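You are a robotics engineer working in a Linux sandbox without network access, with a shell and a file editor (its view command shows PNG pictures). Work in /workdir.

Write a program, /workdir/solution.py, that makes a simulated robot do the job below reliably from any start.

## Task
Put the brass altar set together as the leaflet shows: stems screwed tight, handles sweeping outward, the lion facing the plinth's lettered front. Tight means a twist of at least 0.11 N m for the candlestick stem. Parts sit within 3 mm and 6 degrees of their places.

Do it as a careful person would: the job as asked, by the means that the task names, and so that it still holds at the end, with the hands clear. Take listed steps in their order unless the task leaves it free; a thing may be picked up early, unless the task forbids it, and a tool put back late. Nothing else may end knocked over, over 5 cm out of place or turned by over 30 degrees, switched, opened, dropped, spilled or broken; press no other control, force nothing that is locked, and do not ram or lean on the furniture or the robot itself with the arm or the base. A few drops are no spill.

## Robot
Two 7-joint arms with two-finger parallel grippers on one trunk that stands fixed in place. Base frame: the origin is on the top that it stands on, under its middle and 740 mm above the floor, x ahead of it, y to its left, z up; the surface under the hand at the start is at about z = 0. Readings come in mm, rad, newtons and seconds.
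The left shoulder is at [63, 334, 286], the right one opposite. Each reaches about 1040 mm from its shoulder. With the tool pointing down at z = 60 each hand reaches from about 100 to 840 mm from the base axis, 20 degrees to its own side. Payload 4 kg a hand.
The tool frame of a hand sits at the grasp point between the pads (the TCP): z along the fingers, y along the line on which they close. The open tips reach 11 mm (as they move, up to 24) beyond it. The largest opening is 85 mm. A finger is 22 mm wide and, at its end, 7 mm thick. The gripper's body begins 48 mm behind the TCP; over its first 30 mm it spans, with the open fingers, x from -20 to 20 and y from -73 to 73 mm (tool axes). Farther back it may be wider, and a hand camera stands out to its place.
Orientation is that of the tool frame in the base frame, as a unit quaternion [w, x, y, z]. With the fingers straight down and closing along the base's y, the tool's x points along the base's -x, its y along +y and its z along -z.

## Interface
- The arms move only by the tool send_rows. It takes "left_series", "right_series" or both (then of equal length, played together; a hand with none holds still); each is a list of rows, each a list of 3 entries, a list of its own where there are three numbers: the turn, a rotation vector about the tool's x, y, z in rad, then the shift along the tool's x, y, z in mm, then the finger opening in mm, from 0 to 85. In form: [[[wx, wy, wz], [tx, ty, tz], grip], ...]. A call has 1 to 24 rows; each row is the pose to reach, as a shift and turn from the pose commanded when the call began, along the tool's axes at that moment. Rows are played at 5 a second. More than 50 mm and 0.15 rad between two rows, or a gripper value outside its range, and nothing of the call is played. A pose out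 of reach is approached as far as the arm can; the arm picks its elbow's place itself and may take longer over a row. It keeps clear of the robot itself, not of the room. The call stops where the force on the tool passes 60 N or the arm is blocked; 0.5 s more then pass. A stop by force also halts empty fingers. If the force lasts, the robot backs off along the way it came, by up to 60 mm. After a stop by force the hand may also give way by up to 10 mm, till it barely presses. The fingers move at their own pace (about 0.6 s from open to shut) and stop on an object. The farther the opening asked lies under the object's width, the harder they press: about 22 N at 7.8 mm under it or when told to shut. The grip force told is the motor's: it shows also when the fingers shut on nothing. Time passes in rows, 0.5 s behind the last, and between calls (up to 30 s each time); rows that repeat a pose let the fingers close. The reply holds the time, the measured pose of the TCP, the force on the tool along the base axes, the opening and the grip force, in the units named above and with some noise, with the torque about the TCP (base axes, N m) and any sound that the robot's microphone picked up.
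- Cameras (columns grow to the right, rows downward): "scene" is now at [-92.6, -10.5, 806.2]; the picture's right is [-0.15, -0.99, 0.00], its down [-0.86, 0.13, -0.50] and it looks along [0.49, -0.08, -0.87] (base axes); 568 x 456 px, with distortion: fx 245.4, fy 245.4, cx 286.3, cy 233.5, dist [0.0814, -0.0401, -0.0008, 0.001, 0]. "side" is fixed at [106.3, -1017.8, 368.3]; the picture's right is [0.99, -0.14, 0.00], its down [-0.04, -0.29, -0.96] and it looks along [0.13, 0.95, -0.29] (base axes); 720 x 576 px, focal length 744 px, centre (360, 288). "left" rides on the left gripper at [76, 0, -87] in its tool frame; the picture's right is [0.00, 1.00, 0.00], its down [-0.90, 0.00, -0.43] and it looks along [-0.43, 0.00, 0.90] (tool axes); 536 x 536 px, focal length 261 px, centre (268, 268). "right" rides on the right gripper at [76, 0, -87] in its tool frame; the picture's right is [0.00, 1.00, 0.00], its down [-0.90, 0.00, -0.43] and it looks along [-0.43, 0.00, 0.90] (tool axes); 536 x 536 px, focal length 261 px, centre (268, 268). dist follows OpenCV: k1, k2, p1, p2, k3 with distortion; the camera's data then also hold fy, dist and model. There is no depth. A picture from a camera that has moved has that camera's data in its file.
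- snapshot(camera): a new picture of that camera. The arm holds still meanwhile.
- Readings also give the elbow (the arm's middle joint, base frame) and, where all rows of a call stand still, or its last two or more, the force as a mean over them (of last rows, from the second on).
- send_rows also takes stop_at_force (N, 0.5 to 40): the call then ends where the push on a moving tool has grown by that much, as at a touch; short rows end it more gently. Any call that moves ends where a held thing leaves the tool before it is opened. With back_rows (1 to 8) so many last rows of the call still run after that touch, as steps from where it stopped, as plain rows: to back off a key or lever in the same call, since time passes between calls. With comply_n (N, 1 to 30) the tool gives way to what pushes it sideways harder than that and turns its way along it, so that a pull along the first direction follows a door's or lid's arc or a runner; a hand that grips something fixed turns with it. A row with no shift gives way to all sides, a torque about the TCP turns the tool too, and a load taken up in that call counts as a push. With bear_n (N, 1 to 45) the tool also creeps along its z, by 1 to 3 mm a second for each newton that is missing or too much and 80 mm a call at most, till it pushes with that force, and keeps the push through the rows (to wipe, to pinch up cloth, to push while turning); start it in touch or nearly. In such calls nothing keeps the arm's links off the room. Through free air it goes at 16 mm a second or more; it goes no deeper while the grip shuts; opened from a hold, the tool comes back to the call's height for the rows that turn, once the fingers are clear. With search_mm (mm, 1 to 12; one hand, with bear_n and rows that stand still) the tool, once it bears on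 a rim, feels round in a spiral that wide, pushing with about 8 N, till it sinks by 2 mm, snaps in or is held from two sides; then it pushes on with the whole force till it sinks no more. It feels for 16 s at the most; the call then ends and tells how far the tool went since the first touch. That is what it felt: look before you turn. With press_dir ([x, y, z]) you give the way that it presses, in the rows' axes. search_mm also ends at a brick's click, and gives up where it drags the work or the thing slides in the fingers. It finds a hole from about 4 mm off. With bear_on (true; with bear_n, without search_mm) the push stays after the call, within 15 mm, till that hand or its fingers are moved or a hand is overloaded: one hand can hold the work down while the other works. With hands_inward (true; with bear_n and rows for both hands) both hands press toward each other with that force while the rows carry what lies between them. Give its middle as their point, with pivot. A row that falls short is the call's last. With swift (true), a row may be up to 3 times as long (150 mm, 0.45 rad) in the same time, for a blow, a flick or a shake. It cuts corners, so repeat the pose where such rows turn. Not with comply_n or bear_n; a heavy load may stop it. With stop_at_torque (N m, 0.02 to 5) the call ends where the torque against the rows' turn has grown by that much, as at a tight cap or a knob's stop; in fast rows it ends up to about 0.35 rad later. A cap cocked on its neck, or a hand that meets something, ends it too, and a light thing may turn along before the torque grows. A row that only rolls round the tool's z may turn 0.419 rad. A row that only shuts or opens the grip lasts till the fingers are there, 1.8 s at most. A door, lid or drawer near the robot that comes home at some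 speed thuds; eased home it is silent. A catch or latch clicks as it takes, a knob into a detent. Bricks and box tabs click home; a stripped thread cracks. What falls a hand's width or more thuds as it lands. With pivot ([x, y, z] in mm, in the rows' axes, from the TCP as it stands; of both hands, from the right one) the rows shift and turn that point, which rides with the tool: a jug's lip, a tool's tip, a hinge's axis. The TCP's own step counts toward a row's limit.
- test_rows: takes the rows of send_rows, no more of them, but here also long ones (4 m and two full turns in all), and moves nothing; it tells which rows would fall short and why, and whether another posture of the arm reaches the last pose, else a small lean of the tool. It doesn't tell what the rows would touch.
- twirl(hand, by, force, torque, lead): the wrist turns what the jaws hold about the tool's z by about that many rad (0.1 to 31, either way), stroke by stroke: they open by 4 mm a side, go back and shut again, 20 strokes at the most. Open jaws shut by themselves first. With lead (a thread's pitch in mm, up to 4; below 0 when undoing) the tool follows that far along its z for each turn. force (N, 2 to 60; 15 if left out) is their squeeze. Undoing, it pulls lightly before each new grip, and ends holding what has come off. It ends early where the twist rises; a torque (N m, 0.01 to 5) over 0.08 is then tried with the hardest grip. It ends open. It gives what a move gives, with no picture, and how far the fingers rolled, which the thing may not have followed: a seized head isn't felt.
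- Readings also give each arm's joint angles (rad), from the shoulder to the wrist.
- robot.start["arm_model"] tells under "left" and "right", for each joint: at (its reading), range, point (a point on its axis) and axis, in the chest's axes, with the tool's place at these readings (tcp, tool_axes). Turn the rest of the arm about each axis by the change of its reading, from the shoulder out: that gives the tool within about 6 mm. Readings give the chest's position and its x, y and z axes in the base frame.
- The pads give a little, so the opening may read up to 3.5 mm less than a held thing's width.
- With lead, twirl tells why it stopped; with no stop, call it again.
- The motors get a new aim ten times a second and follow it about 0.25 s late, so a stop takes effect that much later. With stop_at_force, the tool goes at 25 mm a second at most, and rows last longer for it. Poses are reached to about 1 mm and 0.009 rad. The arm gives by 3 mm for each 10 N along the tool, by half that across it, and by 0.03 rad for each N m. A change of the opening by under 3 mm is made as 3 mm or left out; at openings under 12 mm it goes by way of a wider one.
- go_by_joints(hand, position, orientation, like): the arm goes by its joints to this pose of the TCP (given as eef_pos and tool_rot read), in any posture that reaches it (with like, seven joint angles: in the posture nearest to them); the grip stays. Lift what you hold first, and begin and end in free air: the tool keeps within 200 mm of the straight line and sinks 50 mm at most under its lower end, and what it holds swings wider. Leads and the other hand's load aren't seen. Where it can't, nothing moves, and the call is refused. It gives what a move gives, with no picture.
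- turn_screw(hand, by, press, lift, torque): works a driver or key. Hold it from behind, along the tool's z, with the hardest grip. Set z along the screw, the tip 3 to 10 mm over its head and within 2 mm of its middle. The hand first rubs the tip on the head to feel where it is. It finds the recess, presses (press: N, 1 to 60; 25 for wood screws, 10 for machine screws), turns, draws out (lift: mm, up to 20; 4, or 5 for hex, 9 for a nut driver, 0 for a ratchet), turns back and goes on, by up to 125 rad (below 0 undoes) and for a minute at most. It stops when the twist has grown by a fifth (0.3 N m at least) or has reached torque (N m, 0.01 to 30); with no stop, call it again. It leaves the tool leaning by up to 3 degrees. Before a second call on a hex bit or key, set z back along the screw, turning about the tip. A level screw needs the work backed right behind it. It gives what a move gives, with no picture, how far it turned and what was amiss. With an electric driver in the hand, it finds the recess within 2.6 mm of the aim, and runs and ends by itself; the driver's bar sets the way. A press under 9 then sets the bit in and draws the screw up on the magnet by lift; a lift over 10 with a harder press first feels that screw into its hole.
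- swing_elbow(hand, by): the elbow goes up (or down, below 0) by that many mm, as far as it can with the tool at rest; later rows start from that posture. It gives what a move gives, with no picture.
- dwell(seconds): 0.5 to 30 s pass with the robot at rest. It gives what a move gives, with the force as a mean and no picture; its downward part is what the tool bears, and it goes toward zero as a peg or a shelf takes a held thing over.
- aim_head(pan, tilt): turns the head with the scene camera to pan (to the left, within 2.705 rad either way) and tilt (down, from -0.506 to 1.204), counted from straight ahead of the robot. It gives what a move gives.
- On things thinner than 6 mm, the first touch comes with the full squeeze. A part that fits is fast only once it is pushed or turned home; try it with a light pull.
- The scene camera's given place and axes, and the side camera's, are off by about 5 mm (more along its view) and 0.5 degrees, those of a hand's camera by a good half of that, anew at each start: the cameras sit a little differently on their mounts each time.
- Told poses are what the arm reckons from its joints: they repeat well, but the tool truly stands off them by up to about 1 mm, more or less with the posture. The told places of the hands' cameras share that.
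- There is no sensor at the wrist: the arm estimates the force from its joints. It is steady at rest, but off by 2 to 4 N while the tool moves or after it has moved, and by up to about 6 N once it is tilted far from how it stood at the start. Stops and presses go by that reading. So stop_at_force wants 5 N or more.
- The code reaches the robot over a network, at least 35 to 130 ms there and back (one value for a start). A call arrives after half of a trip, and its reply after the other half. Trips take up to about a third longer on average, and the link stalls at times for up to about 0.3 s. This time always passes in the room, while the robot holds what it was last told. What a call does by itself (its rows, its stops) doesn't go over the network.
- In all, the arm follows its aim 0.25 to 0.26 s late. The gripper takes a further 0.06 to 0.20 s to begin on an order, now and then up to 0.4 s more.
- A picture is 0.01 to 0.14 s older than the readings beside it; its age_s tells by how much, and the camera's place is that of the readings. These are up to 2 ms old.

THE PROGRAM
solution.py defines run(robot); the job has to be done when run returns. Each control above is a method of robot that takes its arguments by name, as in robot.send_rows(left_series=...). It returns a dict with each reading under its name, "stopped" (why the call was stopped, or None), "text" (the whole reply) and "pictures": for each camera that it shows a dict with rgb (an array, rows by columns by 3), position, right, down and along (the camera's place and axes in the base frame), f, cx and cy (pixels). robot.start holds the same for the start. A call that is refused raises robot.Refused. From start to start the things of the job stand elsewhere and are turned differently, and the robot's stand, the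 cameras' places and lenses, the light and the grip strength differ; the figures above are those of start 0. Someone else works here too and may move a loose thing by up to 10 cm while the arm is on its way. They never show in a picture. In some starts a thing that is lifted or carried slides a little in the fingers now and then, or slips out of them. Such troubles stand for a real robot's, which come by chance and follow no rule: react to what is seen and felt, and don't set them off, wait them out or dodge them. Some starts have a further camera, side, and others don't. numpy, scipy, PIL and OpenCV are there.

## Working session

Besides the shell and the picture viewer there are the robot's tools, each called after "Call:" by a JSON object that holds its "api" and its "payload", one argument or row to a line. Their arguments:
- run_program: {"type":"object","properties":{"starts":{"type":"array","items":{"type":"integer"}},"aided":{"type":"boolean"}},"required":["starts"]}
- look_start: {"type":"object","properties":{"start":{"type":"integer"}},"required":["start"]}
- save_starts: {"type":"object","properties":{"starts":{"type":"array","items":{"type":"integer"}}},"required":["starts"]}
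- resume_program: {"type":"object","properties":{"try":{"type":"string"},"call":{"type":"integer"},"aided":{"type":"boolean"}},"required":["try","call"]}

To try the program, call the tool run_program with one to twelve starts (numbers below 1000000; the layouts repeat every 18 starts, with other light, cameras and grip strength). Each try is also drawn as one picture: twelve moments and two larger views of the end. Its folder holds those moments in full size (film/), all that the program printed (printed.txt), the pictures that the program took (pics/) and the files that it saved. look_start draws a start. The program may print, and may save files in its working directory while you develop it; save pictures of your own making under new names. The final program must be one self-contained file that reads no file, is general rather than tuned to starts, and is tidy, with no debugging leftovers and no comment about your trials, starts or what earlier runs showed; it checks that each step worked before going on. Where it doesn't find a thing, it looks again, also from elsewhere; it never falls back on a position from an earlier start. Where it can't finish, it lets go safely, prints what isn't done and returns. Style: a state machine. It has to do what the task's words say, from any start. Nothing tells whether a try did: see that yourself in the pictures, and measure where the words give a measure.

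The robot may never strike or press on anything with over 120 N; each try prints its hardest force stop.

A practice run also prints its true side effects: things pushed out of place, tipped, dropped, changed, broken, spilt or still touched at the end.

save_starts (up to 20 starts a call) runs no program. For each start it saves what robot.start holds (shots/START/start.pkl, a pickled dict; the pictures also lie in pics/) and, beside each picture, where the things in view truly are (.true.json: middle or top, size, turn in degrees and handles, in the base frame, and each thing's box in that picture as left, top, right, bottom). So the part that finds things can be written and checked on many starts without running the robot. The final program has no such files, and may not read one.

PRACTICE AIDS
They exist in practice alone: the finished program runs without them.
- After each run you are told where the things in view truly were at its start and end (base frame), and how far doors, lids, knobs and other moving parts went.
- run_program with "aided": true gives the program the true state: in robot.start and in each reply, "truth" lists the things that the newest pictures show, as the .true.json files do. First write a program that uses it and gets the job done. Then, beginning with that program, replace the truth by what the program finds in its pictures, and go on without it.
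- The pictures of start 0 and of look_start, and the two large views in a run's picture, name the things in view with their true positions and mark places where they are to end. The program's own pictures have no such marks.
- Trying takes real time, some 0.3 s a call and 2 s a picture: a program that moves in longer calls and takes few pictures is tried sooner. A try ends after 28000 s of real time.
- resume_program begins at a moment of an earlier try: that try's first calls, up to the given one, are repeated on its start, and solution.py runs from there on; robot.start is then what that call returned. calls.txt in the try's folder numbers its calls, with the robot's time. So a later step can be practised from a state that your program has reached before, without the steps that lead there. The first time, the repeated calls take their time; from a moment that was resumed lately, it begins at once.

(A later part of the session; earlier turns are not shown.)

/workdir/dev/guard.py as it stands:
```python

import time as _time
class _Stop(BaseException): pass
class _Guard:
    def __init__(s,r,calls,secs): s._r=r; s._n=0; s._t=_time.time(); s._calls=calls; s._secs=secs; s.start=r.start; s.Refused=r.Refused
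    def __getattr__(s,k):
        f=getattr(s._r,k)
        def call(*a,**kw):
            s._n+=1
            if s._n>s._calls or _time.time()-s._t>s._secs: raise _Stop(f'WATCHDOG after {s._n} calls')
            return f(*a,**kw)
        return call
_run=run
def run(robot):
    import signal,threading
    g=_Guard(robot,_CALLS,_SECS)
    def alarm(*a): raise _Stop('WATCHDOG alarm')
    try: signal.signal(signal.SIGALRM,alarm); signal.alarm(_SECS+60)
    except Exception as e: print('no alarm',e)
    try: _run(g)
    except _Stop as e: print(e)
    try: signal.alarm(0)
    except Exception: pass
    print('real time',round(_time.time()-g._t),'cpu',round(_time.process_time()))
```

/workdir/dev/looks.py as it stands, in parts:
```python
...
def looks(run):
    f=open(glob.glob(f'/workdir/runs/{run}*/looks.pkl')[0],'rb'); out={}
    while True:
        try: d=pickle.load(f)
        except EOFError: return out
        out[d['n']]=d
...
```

```bash
cd /workdir; grep -n -B3 -A1 '== screw' runs/015_start2/printed.txt | cut -c1-700 | head -8;  grep -n -A3 '== screw' runs/015_start2/printed.txt | cut -c1-700 | tail -4;  echo; sed -n '/approach.*handle/,$p' runs/015_start1/printed.txt | grep -v '^==' | cut -c1-170 | head -28
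```

```text
97-== insert t=366 call=185
98-   stop: stopped in row 7 (right hand): the force on the tool changed by as much as was asked; the commanded pose now lies on the row's line, as far along as the tool got False F [ 1.2 -0.3  1. ] z 147.1
99-   off home [-0.46 -0.6   3.87] [-0.  -0.2  0.1] F [ 1.2 -0.3  1. ] -> screw
100:== screw t=368 call=186
101-{'stopped': None, 'time': 431.2, 'left_eef_pos': [130.1, 700.1, 400.0], 'left_force': [-0.2, -0.2, 1.4], 'left_mean force': [-0.17, -0.09, 1.52], 'left_gripper_width': 32.3, 'left_grip_force': 0.0, 'right_eef_pos': [384.3, 1.0, 144.6], 'right_force': [0.1, -0.4, -0.3], 'right_mean force': [0.02, -0.38, -0.23], 'right_gripper_width': 32.3, 'right_grip_force': 0.1, 'fingers rolled': 16.057, 'strokes': 6}
--
121-== insert t=521 call=215
122-   stop: stopped in row 8 (right hand): the force on the tool changed by as much as was asked; the commanded pose now lies on the row's line, as far along as the tool got False F [2.3 3.  0.6] z 147.3
124:== screw t=524 call=216
125-{'stopped': None, 'time': 585.6, 'left_eef_pos': [130.1, 700.1, 400.0], 'left_force': [-0.3, -0.2, 1.7], 'left_mean force': [-0.31, -0.12, 1.71], 'left_gripper_width': 32.3, 'left_grip_force': 0.0, 'right_eef_pos': [362.5, 219.8, 145.1], 'right_force': [-0.2, 0.1, -0.5], 'right_mean force': [-0.17, -0.03, -0.39], 'right_gripper_width': 32.3, 'right_grip_force': 0.1, 'fingers rolled': 16.232, 'strokes': 6}
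126-   stop: the twist at the wrist rose to the torque asked for False F [0.2 0.1 0.6] z 142.9
127-{'stopped': 'the twist at the wrist rose to the torque asked for', 'time': 636.4, 'left_eef_pos': [130.1, 700.1, 400.0], 'left_force': [-0.3, -0.1, 1.8], 'left_mean force': [-0.38, -0.17, 1.87], 'left_gripper_width': 32.3, 'left_grip_force': 0.1, 'right_eef_pos': [363.0, 219.6, 142.9], 'right_force': [0.2, 0.1, 0.6], 'right_mean force': [0.11, 0.19, 0.57], 'right_gripper_width': 32.3, 'right_grip_force': 0.1, 'fingers rolled': 8.762, 'strokes': 5}

   #23 locate handle 0.53 moved [ 0.1  -0.61 -0.26] [ 0. -0.  0.] | true[-0.1  0.3 -0.9] yaw -73.0 (-73) tilt 0
   #24 locate handle 0.76 moved [ 0.1  -0.55 -0.67] [ 0.1 -0.   0. ] | true[-0.2  0.9 -0.2] yaw -73.0 (-73) tilt 0
   #25 locate handle 0.73 moved [-0.05 -0.03  0.17] [ 0.2 -0.   0. ] | true[-0.1  1.  -0.3] yaw -73.0 (-73) tilt 0
   #26 load 0.40 w 12.0 moved [0.   0.01 0.  ] [-0.1  0.  -0.2] wide 0.90 [ 0.46  0.07 -2.87] [-0.1 -1.9 -0.4] | true[ 0.2  1.  -0.1] yaw -73.0 (-73) tilt 0
   #27 load 0.58 w 12.0 moved [-0.16 -0.03 -0.08] [-0.2 -0.2 -0.4] wide 0.87 [ 1.2  -0.03 -2.96] [-0.  -1.4 -0.3] | true[-0.1  1.1 -0. ] yaw -91.0 (-90) tilt 1
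   #27 locate urn 0.52 moved [ 0.41 -0.43 -0.77] [-0.1  0.   0.1] | true[0.  0.5 1.4] yaw -90.0 (-90) tilt 0
   #28 load 0.61 w 12.0 moved [-0.24  0.   -0.11] [-0.  -0.3 -0.1] wide 0.86 [ 1.33 -0.06 -3.1 ] [ 0.1 -1.3 -0. ] | true[ 0.1  0.6 -0.7] yaw -91.0 (-90) tilt 1
   #28 locate urn 0.56 moved [ 0.26 -0.2   0.2 ] [-0.1 -0.  -0.2] | true[-0.2  0.6  1.2] yaw -90.0 (-90) tilt 0
   stop: stopped in row 11 (left hand): the force on the tool changed by as much as was asked; the commanded pose now lies on the row's line, as far along as the tool got
   off home [ 0.53 -0.31  0.9 ] [-0.1  0.2  0.2] F [-2.1  1.  -0.2] -> release
   #30 locate handle 0.46 moved [0.01 0.34 0.97] [0.1 0.1 0.2] | true[ 0.1  0.2 -0.8] yaw -91.0 (-90) tilt 0
   holds True [-0.29  1.52 -1.34] [2.5 0.8 0. ]  | true[ 0.4 -0.2  0.9] yaw -91.0 (-90) tilt 0
   #31 locate handle 0.69 moved [ 0.25  0.36 -0.19] [-0.   0.  -0.1] | true[-0.5  0.4 -0.1] yaw -73.0 (-73) tilt 0
   #32 locate handle 0.71 moved [-0.13 -0.12 -0.21] [0.1 0.1 0.1] | true[-0.4  0.6  0.1] yaw -73.0 (-73) tilt 0
   #33 locate handle 0.63 moved [-0.06 -0.06 -0.08] [0.1 0.1 0. ] | true[-0.3  0.7  0.2] yaw -73.0 (-73) tilt 0
   #34 load 0.61 w 12.0 moved [0.05 0.03 0.03] [-0.1  0.1 -0.3] wide 0.62 [-0.47 -0.    0.96] [ 0.1  0.6 -0.2] | true[-0.   0.5  0.1] yaw -73.0 (-73) tilt 0
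   #35 load 0.35 w 12.0 moved [-0.27  0.04 -0.05] [ 0.1 -0.7  0.2] wide 0.50 [-0.95  0.01 -0.32] [ 0.  -1.1 -0. ] | true[  0.4  -1.1 -19.7] yaw 89.0 (89) tilt 0
   #35 load 0.50 w 12.0 moved [-0.84  0.   -0.49] [ 0.1 -1.1  0.2] wide 0.47 [-0.1   0.05  0.11] [-0.1  0.  -0.2] | true[  0.4  -0.8 -20.1] yaw 89.0 (89) tilt 0
   #35 locate urn 0.65 moved [ 0.14 -0.15 -0.83] [0.  0.  0.1] | true[0.1 0.4 1. ] yaw -90.0 (-90) tilt 0
   #36 load 0.25 w 12.0 moved [-0.01 -0.04 -0.01] [ 0.  0. -0.] wide 0.47 [-1.02 -0.24  0.44] [0.4 0.3 0.6] | true[  0.4  -0.1 -19.7] yaw 90.0 (90) tilt 2
   #36 load 0.51 w 12.0 moved [-0.05 -0.   -1.31] [-0.   0.1 -0.1] wide 0.50 [ 0.02 -0.15 -0.01] [ 0.2  0.  -0.1] | true[  0.4  -0.  -21. ] yaw 90.0 (90) tilt 2
   #36 locate urn 0.70 moved [-0.21  0.17  0.04] [0.  0.  0.3] | true[0.3 0.2 0.9] yaw -90.0 (-90) tilt 0
   stop: stopped in row 5 (right hand): the force on the tool changed by as much as was asked; the commanded pose now lies on the row's line, as far along as the tool got
   SEARCH {}
   off home [ 3.66 -1.42 31.75] [-0.1  0.2  0.4] F [-0.3  0.6  0.4] -> align
   #37 load 0.48 w 12.0 moved [ 0.25 -0.02  0.11] [0.1 0.3 0. ] wide 0.45 [ 0.33 -0.1   0.07] [0.1 0.9 0.1] | true[ -0.2  -0.2 -21.9] yaw 90.0 (90) tilt 1
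   #37 locate urn 0.63 moved [-0.12  0.12  0.  ] [ 0.  -0.1 -0.2] | true[ 1.5 -0.9  0.9] yaw -91.0 (-90) tilt 0
   #38 load 0.55 w 12.0 moved [0.21 0.04 0.07] [-0.   0.4 -0. ] wide 0.57 [0.02 0.05 0.08] [-0.   0.1 -0.1] | true[  0.1  -0.6 -21.4] yaw 90.0 (90) tilt 1
```

```bash
cd /workdir; python3 -m dev.looks 015_start1 26 27 28 29 30 34 35 36 -p 45 -b 330 -r; ls runs/015_start15/film | head -20
```

```text
00_0s.png
01_19s.png
02_32s.png
03_38s.png
04_49s.png
05_67s.png
06_84s.png
07_99s.png
08_125s.png
09_134s.png
10_151s.png
11_165s.pngTraceback (most recent call last):
  File "<frozen runpy>", line 203, in _run_module_as_main
  File "<frozen runpy>", line 88, in _run_code
  File "/workdir/dev/looks.py", line 25, in <module>
    v,th,part=mk(L[n])
                 ~^^^
KeyError: 26
```

View /workdir/v/a.png

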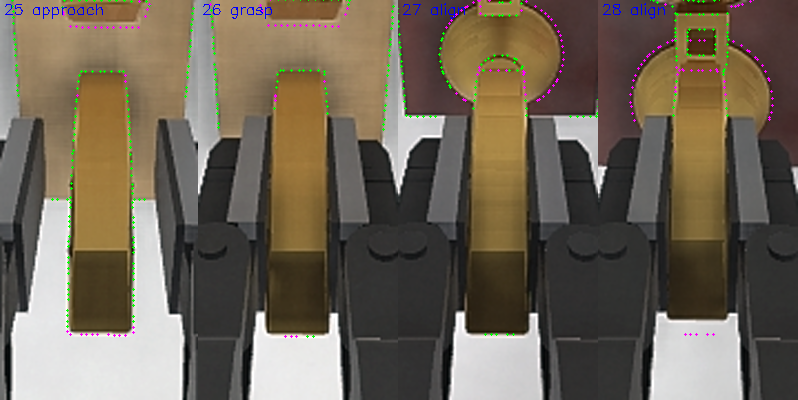

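```bash
cd /workdir; sed -i "s#glob.glob(f'/workdir/runs/{run}\*/looks.pkl')\[0\]#(glob.glob(f'/workdir/runs/{run}/looks.pkl') or glob.glob(f'/workdir/runs/{run}*/looks.pkl'))[0]#" dev/looks.py; python3 -m dev.looks 015_start1 26 28 34 35 36 -p 45 -b 400 -r; cp v/a.png v/b.png;  python3 -m dev.looks 015_start2 43 44 45 46 51 52 53 54 69 70 71 72 83 84 85 86 -p 25 -b 300
```

```text
(no output)
```

View /workdir/v/b.png

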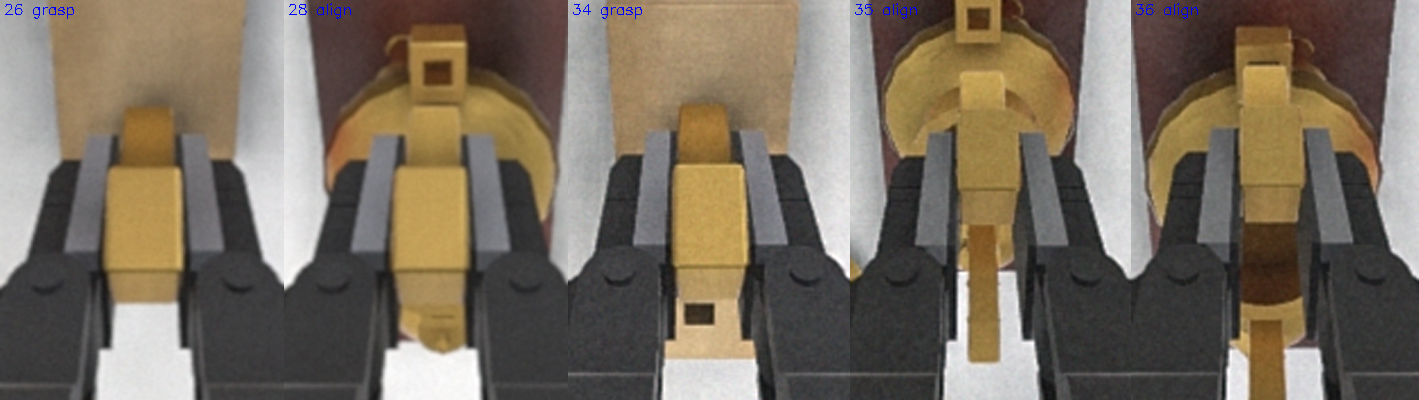

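View /workdir/v/a.png

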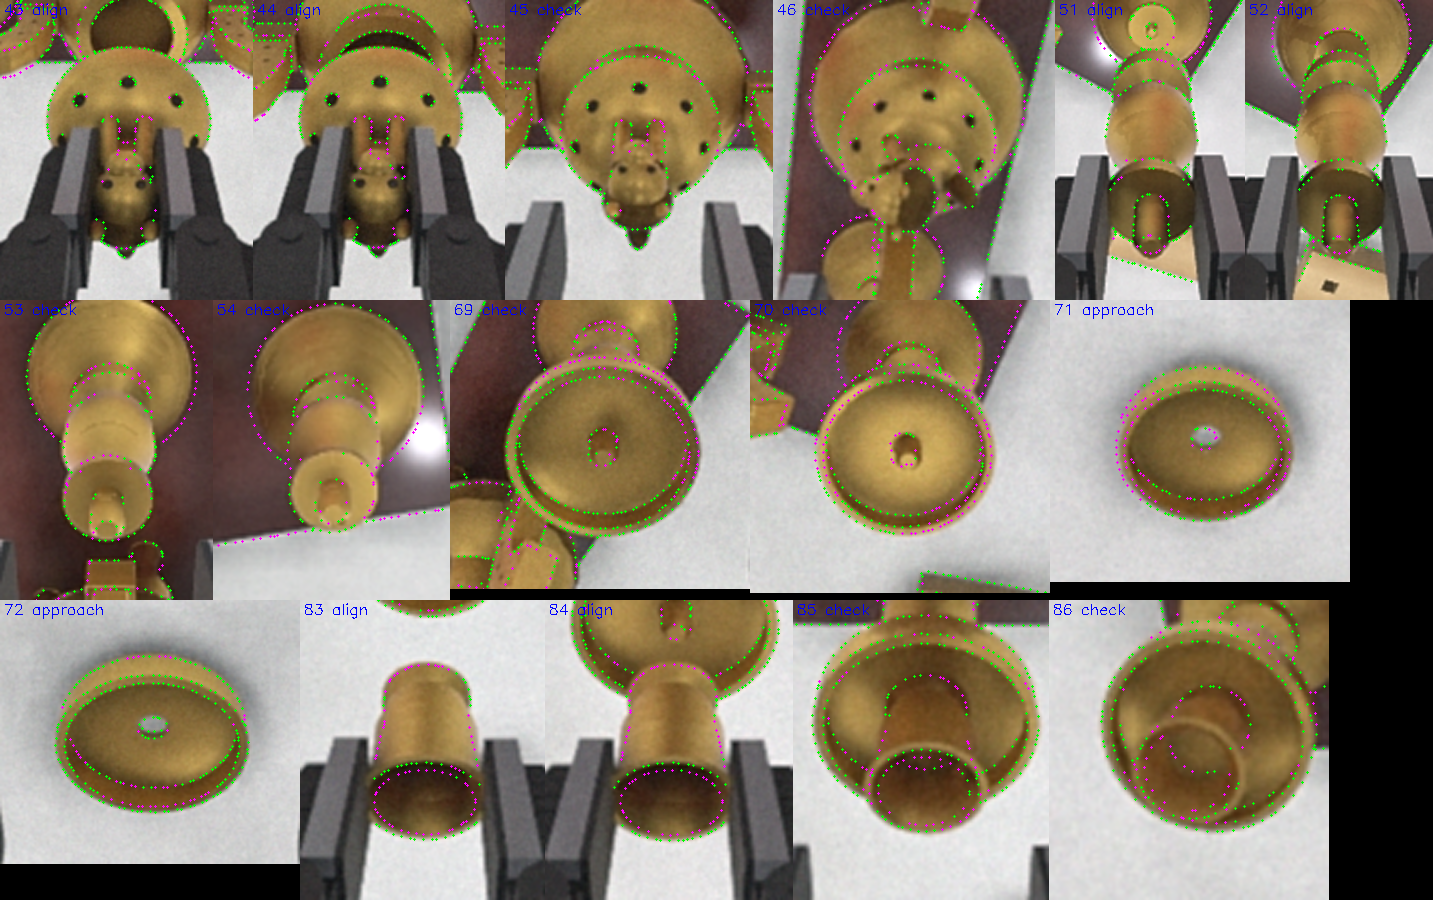

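```bash
cd /workdir
cat dev/fitshape.py; head -30 dev/shapes0.py
```

```text
from dev.env import *
g=load('/workdir/dev/shapes0.py'); globals().update(g)
from dev.base0 import Rq
np.set_printoptions(suppress=True,linewidth=200,precision=2)
def tool(L,h): return pose(L[h+'_eef_pos'],Rq(L[h+'_tool_rot']))
def getview(f):
    d=pickle.load(open(f,'rb')); L=d['last']
    sc=[]
    for h in HANDS:
        own=norm(np.array(L[h+'_eef_pos'])-d['pic']['position'])<120 and abs(place(inverse(tool(L,h)),d['pic']['position'])[0]-76)<3
        sc+=hand_screens(tool(L,h),L[h+'_gripper_width'],1.2 if own else 3.5)
    return View(d['pic'],screens=sc),L
def shapefit(kind,obs,p,fixed=(),iters=14,sig=1.0):
    p=np.array(p,float);p0=p.copy(); n=len(p)
    sp=np.full(n,sig); sp[list(fixed)]=1e-3
    sh=Shape(*build(kind,p))
    things=[Thing(kind,T,sh) for v,T in obs]
    for t,(v,T) in zip(things,obs):
        fit(t,[v],(0.02,0.02,0.05,4,4,4),(10,8,6,4,3,2)); fit(t,[v],(0.03,0.03,0.05,4,4,4),(4,3,2,2))
    for it in range(iters):
        reach=3 if it<4 else 2 if it<8 else 1.5
        sh=Shape(*build(kind,p),spacing=0.8)
        dV=np.array([np.vstack([s.points for s in build(kind,p+1e-3*np.eye(n)[k])])-sh.points for k in range(n)])/1e-3
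        N=n+6*len(obs); H=np.zeros((N,N)); b=np.zeros(N); H[:n,:n]=np.diag(sp**-2.); b[:n]=(p0-p)/sp**2; tot=[]
        for j,(t,(v,T)) in enumerate(zip(things,obs)):
            t.shape=sh; idx=v.edges(t,gap=1.5); X,m,sl,w=v.match(t,idx,reach)
            e=sh.dev_ends[idx];a=sh.dev_along[idx][None,:,None]
            dP=dV[:,e[:,0]]*(1-a)+dV[:,e[:,1]]*a
            J=np.zeros((len(idx),N)); J[:,:n]=np.einsum('kij,ij->ik',dP,sl@t.T[:3,:3]); J[:,n+6*j:n+6*j+6]=np.hstack([np.cross(X-t.middle,sl),sl])
            w=w/(1+(m/(0.4*reach))**2)**2
            H+=(J.T*w)@J; b+=(J.T*w)@m; k=np.arange(n+6*j,n+6*j+6); H[k,k]+=np.array([0.01]*3+[0.7]*3)**-2
            tot.append(np.sqrt((w*m*m).sum()/w.sum()))
        s=np.linalg.solve(H,b); p+=s[:n]
        for j,t in enumerate(things):
            c=t.middle; d=s[n+6*j:n+6*j+6]; t.T=pose(c+d[3:],d[:3])@pose(-c)@t.T
    print(kind,'rms',np.array(tot)); print(np.round(p,2).tolist())
    print('  size',sh.high-sh.low, 'moved',[np.round(t.middle-place(T,sh.middle),1).tolist() for t,(v,T) in zip(things,obs)])
    return p,[overlay(g,v,[t],box=260) for t,(v,T) in zip(things,obs)]
D=np.radians
def held(run,name,c,z,toolyaw,Tobj,ks=('side0.0','side-0.8','side-1.6','under','held')):
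    G=inverse(pose((c[0],c[1],z),(0,0,toolyaw))@TOOL_DOWN)@Tobj
    out=[]
    for k in ks:
        v,L=getview(f'runs/{run}/{name}_{k}.pkl'); out.append((v,tool(L,'right')@G))
    return out
def table(pat,T): return [(getview(f)[0],T) for f in sorted(glob.glob(pat))]
def Z(x,y,z,a): return pose((x,y,z),(0,0,D(a)))
OBS=dict(
 stem=lambda: held('004_start2','stem',(347,-264),56,0,Z(347,-264,0,0))+table('runs/003_start9/stem_*',pose((320,241,14),(0,0,D(-89)))@spin(y=D(91))@shift(z=-45)),
 urn=lambda: held('004_start2','urn',(379,-145),108,D(-70),Z(379,-145,0,-70))+table('runs/003_start9/urn_*',Z(360,-262,0,77)),
 lid=lambda: held('005_start9','lid',(181,12),68,D(-110),Z(181,12,0,-110))+table('runs/003_start9/lid_*',Z(181,12,0,-110)),
 pan=lambda: held('005_start9','pan',(205,99),21,D(-60),Z(205,99,0,0))+table('runs/003_start9/pan_*',Z(205,99,0,0)),
 plinth=lambda: table('runs/003_start9/plinth_*',Z(351,-11,0,-91))+table('runs/003_start9/foot_*',Z(351,-11,0,-91))+table('runs/003_start9/lid_0.8_0.2*',Z(351,-11,0,-91)),
 handle=lambda: held('004_start2','handle',(251,-94),84,D(-76),Z(251,-94,0,-76)@shift(-6,0,20)@spin(z=np.pi)@spin(z=np.pi),('side0.0','side-0.8','side-1.6','under')),
)
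if __name__=='__main__':
    ims=[]
    for kind in sys.argv[1:]:
        p,im=shapefit(kind,OBS[kind](),P[kind],fixed={'stem':(0,21),'urn':(18,),'lid':(2,),'pan':(1,),'plinth':(0,1),'handle':(0,)}[kind]); ims+=im
    tile(ims,'v/a.png')
# parameterised shapes for offline refinement
P=dict(
 stem=[14.0, 11.08, 8.01, 15.18, 7.19, 21.28, 13.56, 30.44, 13.57, 44.32, 7.04, 54.47, 5.95, 66.4, 10.87, 72.64, 10.92, 76.77, 3.92, 87.5, 2.4, 90.0, 3.08],
 pan=[4.1,27,5,13,24.5,5.5,3,10],
 socket=[10,3,9,6,11,24,12,28,31,10,8,14],
 urn=[32.3,14,28.8,37.6,37.9,47.6,40.5,55,40,68.5,37,73.5,23.9,82.2,23.9,98.2,25.9,99,102,19.8, 41.7,55,68.5, 30,3.1,7.4,6.9,12.9,4.8,17.4,6.2,30,9.0,40.5, 49,9.7,8.3,62.5,78,4.5],
 plinth=[150,55,22,110,35,25,33,31,26,40,14,48,14,52,3,59,2,61,31,7,3.6,0.5],
 handle=[6, -7.5,7.5, -10,10,8.5,23,-6,34,6,42,-11,43,0,54, -23,49,-14,62, 4,3.2,-10,3],
 lid=[19,6,26.5,8,23.5,14,18,19,8,24, 0,4,31,8,9,7.5, 0,0,40,6.5,6,10, 0,0,53,8.3,7.5,8, 0,-5,53,6.5,6.5,6.5, 0,-12,50.5,4,3.5,3.5, 0,14,41,3.5,3,8.3,-0.3, 5.5,-3.5,60.5,1.7,1.2,2.6, 4.5,-8.5,22,-5.5,42,2.3, 20,17,2.2],
)
def build(kind,p):
    p=list(p)
    if kind=='stem':
        prof=[(p[-1],10),(p[-1],0),(p[0],0)]+[(p[2*i],p[2*i+1]) for i in range(9)]+[(p[18],p[17]),(p[18],p[19]),(p[20],p[21])]
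        return [lathe(prof)]
    if kind=='pan':
        return [lathe([(p[0],0),(p[7],0),(p[1],p[2]),(p[1],p[3]),(p[4],p[3]),(p[4],p[5]),(p[0],p[6])],loop=True)]
    if kind=='socket':
        return [lathe([(3.9,10),(3.9,0),(p[0],0),(p[0],p[1]),(p[2],p[3]),(p[4],p[5]),(p[6],p[7]),(p[6],p[8]),(p[9],p[8]),(p[10],p[11])])]
    if kind=='urn':
        S=[lathe([(p[1],p[0]),(p[2],p[3]),(p[4],p[5]),(p[20],p[21]),(p[20],p[22]),(p[10],p[11]),(p[12],p[13]),(p[14],p[15]),(p[16],p[17]),(p[16],p[18]),(p[19],p[18]),(p[19],66),(14,56),(6,51)])]
        r=p[23];q=p[24:34]
        for a in (-90,30,150):
            a=np.radians(a)
            S.append(lathe([(q[0]-1,0),(q[0],1.2),(q[0],q[1]),(q[2],q[1]),(q[2],q[3]),(q[4],q[5]),(q[6],q[7]),(q[8],q[9]),(q[8]-3,q[9]+6)],shift(r*np.cos(a),r*np.sin(a)),16))
        x,hx,hy,z0,z1,h=p[34:]
        for s in (-1,1): S.append(block([(hx,hy,z0),(hx,hy,z1),(h,h,z1),(h,h,z1-11)],shift(s*x)))
        return S
    if kind=='plinth':
        S=[block([(p[0],p[1],0),(p[0],p[1],p[2])])]
```

```bash
cd /workdir; python3 -m dev.looks 015_start2 80 81 82 83 -p 12 -b 400 -r; cp v/a.png v/b.png; ls runs/004*/*.pkl runs/005*/*.pkl | xargs -n1 basename | tr '\n' ' '
```

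```text
handle_grip.pkl handle_held.pkl handle_pre.pkl handle_side-0.8.pkl handle_side-1.6.pkl handle_side0.0.pkl handle_under.pkl lid_grip.pkl lid_held.pkl lid_pre.pkl lid_side-0.8.pkl lid_side-1.6.pkl lid_side0.0.pkl lid_under.pkl sock_grip.pkl sock_held.pkl sock_pre.pkl sock_side-0.8.pkl sock_side-1.6.pkl sock_side0.0.pkl sock_under.pkl stem_grip.pkl stem_held.pkl stem_pre.pkl stem_side-0.8.pkl stem_side-1.6.pkl stem_side0.0.pkl stem_under.pkl urn_grip.pkl urn_held.pkl urn_pre.pkl urn_side-0.8.pkl urn_side-1.6.pkl urn_side0.0.pkl urn_under.pkl hand20_-1.6.pkl hand20_0.0.pkl hand50_-1.6.pkl hand50_0.0.pkl hand85_-1.6.pkl hand85_0.0.pkl lid_grip.pkl lid_held.pkl lid_pre.pkl lid_side-0.8.pkl lid_side-1.6.pkl lid_side0.0.pkl lid_under.pkl pan_grip.pkl pan_held.pkl pan_pre.pkl pan_side-0.8.pkl pan_side-1.6.pkl pan_side0.0.pkl pan_under.pkl sock_grip.pkl sock_held.pkl sock_pre.pkl sock_side-0.8.pkl sock_side-1.6.pkl sock_side0.0.pkl sock_under.pkl 
```

View /workdir/v/b.png

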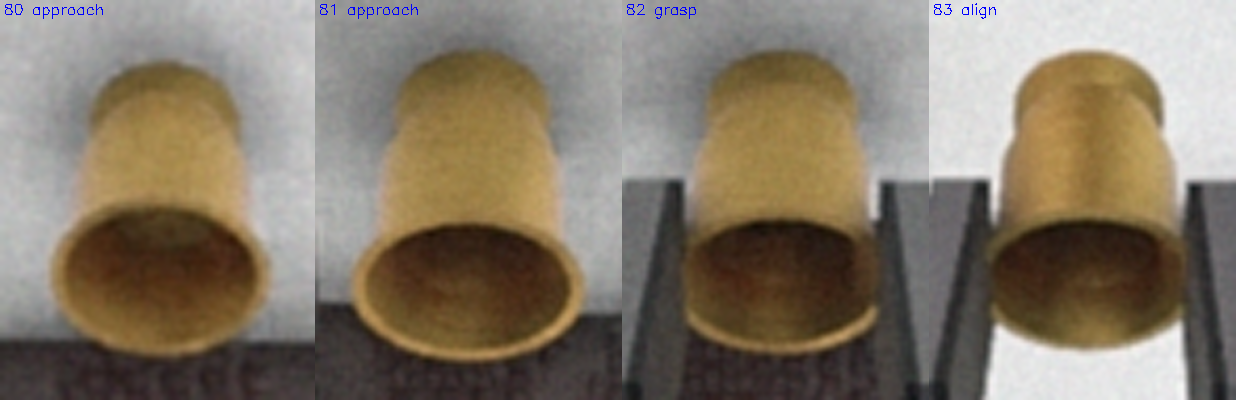

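```bash
cd /workdir && ls && wc -l src/*.py dev/*.py && cat dev/build.sh
```

```text
dev
pics
runs
shots
solution.py
src
start0
tools_list.py
v
    90 src/a_head.py
    74 src/b_mesh.py
   111 src/c_models.py
   417 src/d_vision.py
   214 src/e_motion.py
   190 src/f_plan.py
   352 src/g_assembly.py
    79 dev/base0.py
    34 dev/env.py
    60 dev/fitshape.py
    24 dev/guard.py
    75 dev/log.py
    37 dev/looks.py
    14 dev/mont.py
    20 dev/rect.py
    51 dev/shapes0.py
    14 dev/t_crop.py
    11 dev/t_leaf.py
    12 dev/t_oracle.py
    27 dev/t_plan.py
    17 dev/t_side.py
    36 dev/t_survey.py
    17 dev/tmp.py
    20 dev/world.py
    28 dev/x1.py
    25 dev/x2.py
    30 dev/x3.py
    27 dev/x4.py
  2106 total
#!/bin/bash
# usage: dev/build.sh [dev files...]  -> solution.py (with watchdog when dev files are given)
cd /workdir
cat src/*.py "$@" > solution.py
if [ $# -gt 0 ]; then cat dev/guard.py >> solution.py; fi
python3 -c "import ast;ast.parse(open('solution.py').read())" && wc -l solution.py
```

```bash
cd /workdir && cat src/a_head.py src/b_mesh.py src/c_models.py
```

```text
"""Assemble the brass altar set: urn, handles, lion lid, stems, drip pans and sockets, in the leaflet's order.

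Every part has a 3D model whose edges are fitted to the hand cameras' pictures, on the table, in the fingers and
in its place. Grasps and paths are chosen against a model of the hands, the arms and the things on the table.
A state machine (class Assembly) takes each part through look, pick, fit and check, and starts it over when a
check fails. Lengths are in mm, angles in rad, poses are 4 x 4 matrices in the base frame.
"""
import collections
import functools
import itertools

import cv2
import numpy as np
from scipy.spatial import cKDTree
from scipy.spatial.transform import Rotation

UP = np.array([0.0, 0.0, 1.0])
HANDS = ("left", "right")


# ---------------------------------------------------------------- poses

def pose(position=(0, 0, 0), turn=(0, 0, 0)):
    """Pose from a position and a rotation vector or matrix."""
    T = np.eye(4)
    T[:3, :3] = turn if np.ndim(turn) == 2 else Rotation.from_rotvec(np.array(turn, float)).as_matrix()
    T[:3, 3] = position
    return T


def shift(x=0.0, y=0.0, z=0.0):
    return pose((x, y, z), np.eye(3))


def spin(x=0.0, y=0.0, z=0.0):
    return pose(turn=(x, y, z))


def about_y(angle):
    c, s = np.cos(angle), np.sin(angle)
    return np.array([[c, 0, s], [0, 1, 0], [-s, 0, c]])


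def about_z(angle):
    c, s = np.cos(angle), np.sin(angle)
    return np.array([[c, -s, 0], [s, c, 0], [0, 0, 1]])


def swing(start, end):
    """The rotation vector of the shortest turn that takes one direction to another."""
    axis = np.cross(start, end)
    return unit(axis) * np.arctan2(norm(axis), start @ end)


def inverse(T):
    return np.linalg.inv(T)


def place(T, points):
    return np.asarray(points, float) @ T[:3, :3].T + T[:3, 3]


def turn_of(T):
    return Rotation.from_matrix(T[:3, :3]).as_rotvec()


def yaw_of(T):
    return np.arctan2(T[1, 0], T[0, 0])


def lean_of(T):
    """Angle between a pose's z axis and the vertical."""
    return np.arccos(np.clip(T[2, 2], -1, 1))


def norm(v):
    return np.linalg.norm(v, axis=-1)


def unit(v):
    return v / np.maximum(norm(v), 1e-12)[..., None]


def wrap(angle):
    return (angle + np.pi) % (2 * np.pi) - np.pi


def distance(A, B):
    return norm(A[:3, 3] - B[:3, 3])


# ---------------------------------------------------------------- meshes

class Solid:
    """A closed surface through a series of rings; capped at both ends unless the series is a loop."""

    def __init__(self, rings, loop=False):
        self.rings = np.asarray(rings, float)
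        count, n = self.rings.shape[:2]
        index = np.arange(count * n).reshape(count, n)
        below, above = (index, np.roll(index, -1, 0)) if loop else (index[:-1], index[1:])
        faces = [np.stack([below, np.roll(below, -1, 1), np.roll(above, -1, 1)], -1),
                 np.stack([below, np.roll(above, -1, 1), above], -1)]
        if not loop:
            faces += [np.stack([np.roll(index[0], -1), index[0], np.full(n, count * n)], -1),
                      np.stack([index[-1], np.roll(index[-1], -1), np.full(n, count * n + 1)], -1)]
        self.points = np.vstack([self.rings.reshape(-1, 3), self.rings[[0, -1]].mean(1)])
        self.faces = np.vstack([f.reshape(-1, 3) for f in faces])
        if np.linalg.det(self.points[self.faces]).sum() < 0:
            self.faces = self.faces[:, ::-1]


def lathe(profile, at=np.eye(4), sides=40, loop=False):
    """A turned solid from its (radius, height) profile."""
    a = np.arange(sides) * 2 * np.pi / sides
    return Solid([place(at, np.c_[r * np.cos(a), r * np.sin(a), np.full(sides, z)]) for r, z in profile], loop)


def block(sections, at=np.eye(4)):
    """A solid of rectangular sections, each (half length, half width, height)."""
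    return Solid([place(at, [(-x, -y, z), (x, -y, z), (x, y, z), (-x, y, z)]) for x, y, z in sections])


def egg(centre, radii, pitch=0.0, sides=14):
    a = np.linspace(0.2, np.pi - 0.2, sides // 2 + 1)
    return lathe(np.c_[np.sin(a), -np.cos(a)], pose(centre, (pitch, 0, 0)) @ np.diag([*radii, 1]), sides)


class Shape:
    """Solids joined into one rigid thing, with points along all edges and over the surface."""

    def __init__(self, *solids, spacing=1.5):
        self.solids = solids
        starts = np.cumsum([0] + [len(s.points) for s in solids])
        self.points = np.vstack([s.points for s in solids])
        self.faces = np.vstack([s.faces + start for s, start in zip(solids, starts)])
        self.corners = self.points[self.faces]
        areas = np.cross(self.corners[:, 1] - self.corners[:, 0], self.corners[:, 2] - self.corners[:, 0])
        self.normals = unit(areas)
        self.low, self.high = self.points.min(0), self.points.max(0)
        self.middle = (self.low + self.high) / 2
        self.radius = norm(self.points - self.middle).max()
        self.slabs = [s.rings[i:i + 2].reshape(-1, 3) for s in solids for i in range(len(s.rings) - 1)]

        ends = np.sort(np.stack([self.faces, np.roll(self.faces, -1, 1)], -1).reshape(-1, 2), 1)
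        order = np.lexsort(ends.T)
        ends, sides = ends[order[::2]], (order // 3).reshape(-1, 2)
        bend = (self.normals[sides[:, 0]] * self.normals[sides[:, 1]]).sum(1)
        ends, sides, bend = ends[bend < 0.99999], sides[bend < 0.99999], bend[bend < 0.99999]
        span = self.points[ends[:, 1]] - self.points[ends[:, 0]]
        counts = np.ceil(norm(span) / spacing).astype(int)
        edge = np.repeat(np.arange(len(ends)), counts)
        along = np.concatenate([(np.arange(c) + 0.5) / c for c in counts])
        self.edge_points = self.points[ends[edge, 0]] + span[edge] * along[:, None]
        self.dev_ends, self.dev_along = ends[edge], along
        self.edge_ways, self.edge_sides, self.edge_sharp = unit(span)[edge], sides[edge], bend[edge] < 0.7

        random = np.random.default_rng(0)
        weights = norm(areas)
        picks = random.choice(len(weights), int(weights.sum() / spacing ** 2 / 4) + 1, p=weights / weights.sum())
        skin = np.einsum("ij,ijk->ik", random.dirichlet((1, 1, 1), len(picks)), self.corners[picks])
        cloud = np.vstack([self.points, self.edge_points, skin])
        self.cloud = cloud[np.unique(np.round(cloud / (2.5 * spacing)), axis=0, return_index=True)[1]]


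# ---------------------------------------------------------------- the hand

TOOL_DOWN = spin(y=np.pi)
CAMERA = pose((76.3, 0, -86.8), np.array([[0, 1, 0], [-0.90283, 0, -0.43], [-0.43, 0, 0.90283]]).T)


def tip_reach(opening):
    """How far the finger tips stand beyond the TCP."""
    return np.sqrt(57.15 ** 2 - (opening / 2 - 6.2) ** 2) - 33.15


def hand_boxes(opening):
    """Boxes (pose, half sizes) in the tool frame that cover the hand; the first two are the pads."""
    def box(x0, x1, y0, y1, z0, z1):
        return shift((x0 + x1) / 2, (y0 + y1) / 2, (z0 + z1) / 2), np.abs([x1 - x0, y1 - y0, z1 - z0]) / 2

    def link(y0, z0, y1, z1, width, thickness):
        return (pose((0, (y0 + y1) / 2, (z0 + z1) / 2), (np.arctan2(y0 - y1, z1 - z0), 0, 0)),
                np.array([width, thickness, np.hypot(y1 - y0, z1 - z0) + thickness]) / 2)

    half, tip = opening / 2, tip_reach(opening)
    fingers = [(box(-11, 11, s * half, s * (half + 7), tip - 37.5, tip),
                box(-7.5, 7.5, s * (half + 7), s * (half + 13), tip - 38, tip - 6),
                link(s * (half + 7), tip - 42, s * (half + 26), tip - 51, 29, 13),
                link(s * (half + 26), tip - 51, s * (61 + opening / 14), -65 - opening / 4, 29, 13),
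                link(s * (half + 7), tip - 43, s * 12.7, -78, 37, 13)) for s in (-1, 1)]
    return [*itertools.chain(*zip(*fingers)),
            box(-16, 16, -43, 43, -100, -48), box(-38, 38, -38, 38, -190, -98), box(-46, 46, -46, 46, -355, -190),
            box(-58, -33, -16, 16, -123, -82), box(60, 98, -15, 15, -117, -82), box(30, 62, -6, 6, -128, -102),
            box(35, 82, -47, 47, -178, -128)]


def hand_screens(tool, opening, margin=1.2):
    """The fingers and the palm as things that hide what lies behind them."""
    solids = [block([(x + margin, y + margin, -z - margin), (x + margin, y + margin, z + margin)], T)
              for T, (x, y, z) in hand_boxes(opening)[:11]]
    return [Thing("hand", tool, Shape(*solids, spacing=50))]


# ---------------------------------------------------------------- the parts (front is -y, z is up when assembled)

PLINTH_TOP, FOOT_X, FOOT_TOP, LEG_CIRCLE = 22.0, 110.0, 52.0, 30.0
PIN_LENGTH, LUG_X, LUG_TOP, URN_TOP, PLUG_LENGTH, STEM_SHOULDER, PAN_FLOOR = 8.0, 49.0, 78.0, 102.0, 6.0, 77.0, 3.0
TENON_LENGTH, STUD_LENGTH, PEG_LENGTH = 10.5, 9.0, 13.0
LEGS = [spin(z=a) @ shift(LEG_CIRCLE) for a in np.radians([-90, 30, 150])]


def foot_solid(at):
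    return lathe([(33.3, 22), (33.3, 27), (24, 38), (12, 48), (12, FOOT_TOP), (3, FOOT_TOP), (3, 59.5), (1.9, 61)], at)


def plinth_solids():
    rings = [lathe([(7.6, 21), (7.6, 22.4), (3.85, 22.4), (3.85, 22.05)], leg, 20) for leg in LEGS]
    return [block([(150, 55, 0), (150, 55, PLINTH_TOP)]), foot_solid(shift(-FOOT_X)), foot_solid(shift(FOOT_X)), *rings]


def urn_solids():
    body = lathe([(14, 32), (30.3, 37.6), (38.2, 47.9), (41.7, 55.5), (41.7, 68), (37.6, 73), (24, 82), (24, 98.1),
                  (26, 99), (26, URN_TOP), (19.9, URN_TOP), (19.9, 66), (14, 56), (6, 51)])
    leg = [(2.2, 0), (3.2, 1.2), (3.2, PIN_LENGTH), (7, PIN_LENGTH), (7, 12.7), (4.7, 17), (6.3, 29.8), (9.4, 40), (6.4, 46)]
    lug = [(9.8, 8.3, 62.3), (9.8, 8.3, LUG_TOP), (4.5, 4.5, LUG_TOP), (4.5, 4.5, 66)]
    return [body, *(lathe(leg, at, 16) for at in LEGS), block(lug, shift(-LUG_X)), block(lug, shift(LUG_X))]


def handle_solids(at=np.eye(4)):
    """The handle sweeps toward +x; its origin is where the tenon leaves it."""
    sections = [(8.6, 0, -7.6, 0), (4.5, 20, -9, 22.5), (7, 34, -6, 42), (12, 43, 0, 54), (23.3, 49.3, 14, 62)]
    blade = Solid([place(at, [(a, -6, b), (c, -6, d), (c, 6, d), (a, 6, b)]) for a, b, c, d in sections])
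    return [blade, block([(2.7, 2.7, -10.5), (4, 4, -8.4), (4, 4, 1)], at)]


def lid_solids():
    dome = lathe([(18.5, 0), (19.5, PLUG_LENGTH), (26.5, PLUG_LENGTH), (26.5, 9.2), (23.5, 14.8), (18.3, 19.4), (8.1, 23.5)])
    lion = [egg((0, 3.4, 30.4), (8.7, 10.1, 8.4)), egg((0, -1.2, 40.6), (6.7, 6.3, 9.9)),
            egg((0, -1.7, 52.1), (9.3, 6.8, 8.4)), egg((0, -6, 52.5), (7.8, 7.1, 6.6)),
            egg((0, -12.5, 50.1), (4.1, 3.1, 3.8)), egg((0, 13.5, 40.2), (3.7, 3.8, 8.7), -0.29)]
    for side in (-1, 1):
        lion += [egg((6 * side, -4.5, 60.2), (2.1, 1.2, 3.2), sides=8),
                 lathe([(2.6, 0), (2.6, 19.3)], pose((4.9 * side, -9.4, 22.4), (-0.177, 0, 0)), 8)]
    vents = [egg((19.85 * np.cos(a), 19.85 * np.sin(a), 17.2), (2.3, 2.3, 1.2), sides=8) for a in np.arange(8) * np.pi / 4]
    return [dome, *lion, *vents]


def leaflet_solids():
    """A board that leans back on two fins."""
    fins = [Solid([[(x + dx, *corner) for corner in ((-92, 0), (52, 0), (22, 210))] for dx in (-1, 1)]) for x in (-120, 120)]
    return [Solid([LEAFLET_BOARD, LEAFLET_BOARD + (0, 3, 0)]), *fins]


LEAFLET_BOARD = np.array([(-210, -96, 0), (210, -96, 0), (210, 50, 265), (-210, 50, 265)], float)
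RACK_SLOTS = [shift(-40, 0, 20), shift(25, 0, 20)]
STAND = block([(60, 22.5, 0), (60, 22.5, 20)])
SHAPES = {
    "plinth": Shape(*plinth_solids()),
    "leaflet": Shape(*leaflet_solids(), spacing=4),
    "urn": Shape(*urn_solids()),
    "handle": Shape(*handle_solids(), spacing=1),
    "stand": Shape(STAND),
    "rack": Shape(STAND, *handle_solids(RACK_SLOTS[0]), *handle_solids(RACK_SLOTS[1])),
    "lid": Shape(*lid_solids()),
    "stem": Shape(lathe([(3.1, 10), (3.1, 0), (14, 0), (14, 11.1), (8, 15.2), (7.2, 21.3), (13.5, 30.4), (13.5, 44.3),
                         (7, 54.5), (6, 66.4), (10.9, 72.6), (10.9, STEM_SHOULDER), (3.9, STEM_SHOULDER), (3.9, 87.5),
                         (2.4, 90)]), spacing=1),
    "pan": Shape(lathe([(4.35, 0), (10, 0), (27, 4.4), (27, 12.6), (24.5, 12.6), (24.5, 4.8), (4.35, PAN_FLOOR)],
                       loop=True)),
    "socket": Shape(lathe([(4.3, 10), (4.3, 0), (10, 0), (10, 3), (9, 6), (11, 24), (12, 28), (12, 31), (10, 31),
                           (8, 14)]), spacing=1),
}
ROUND = ("stem", "pan", "socket")
```

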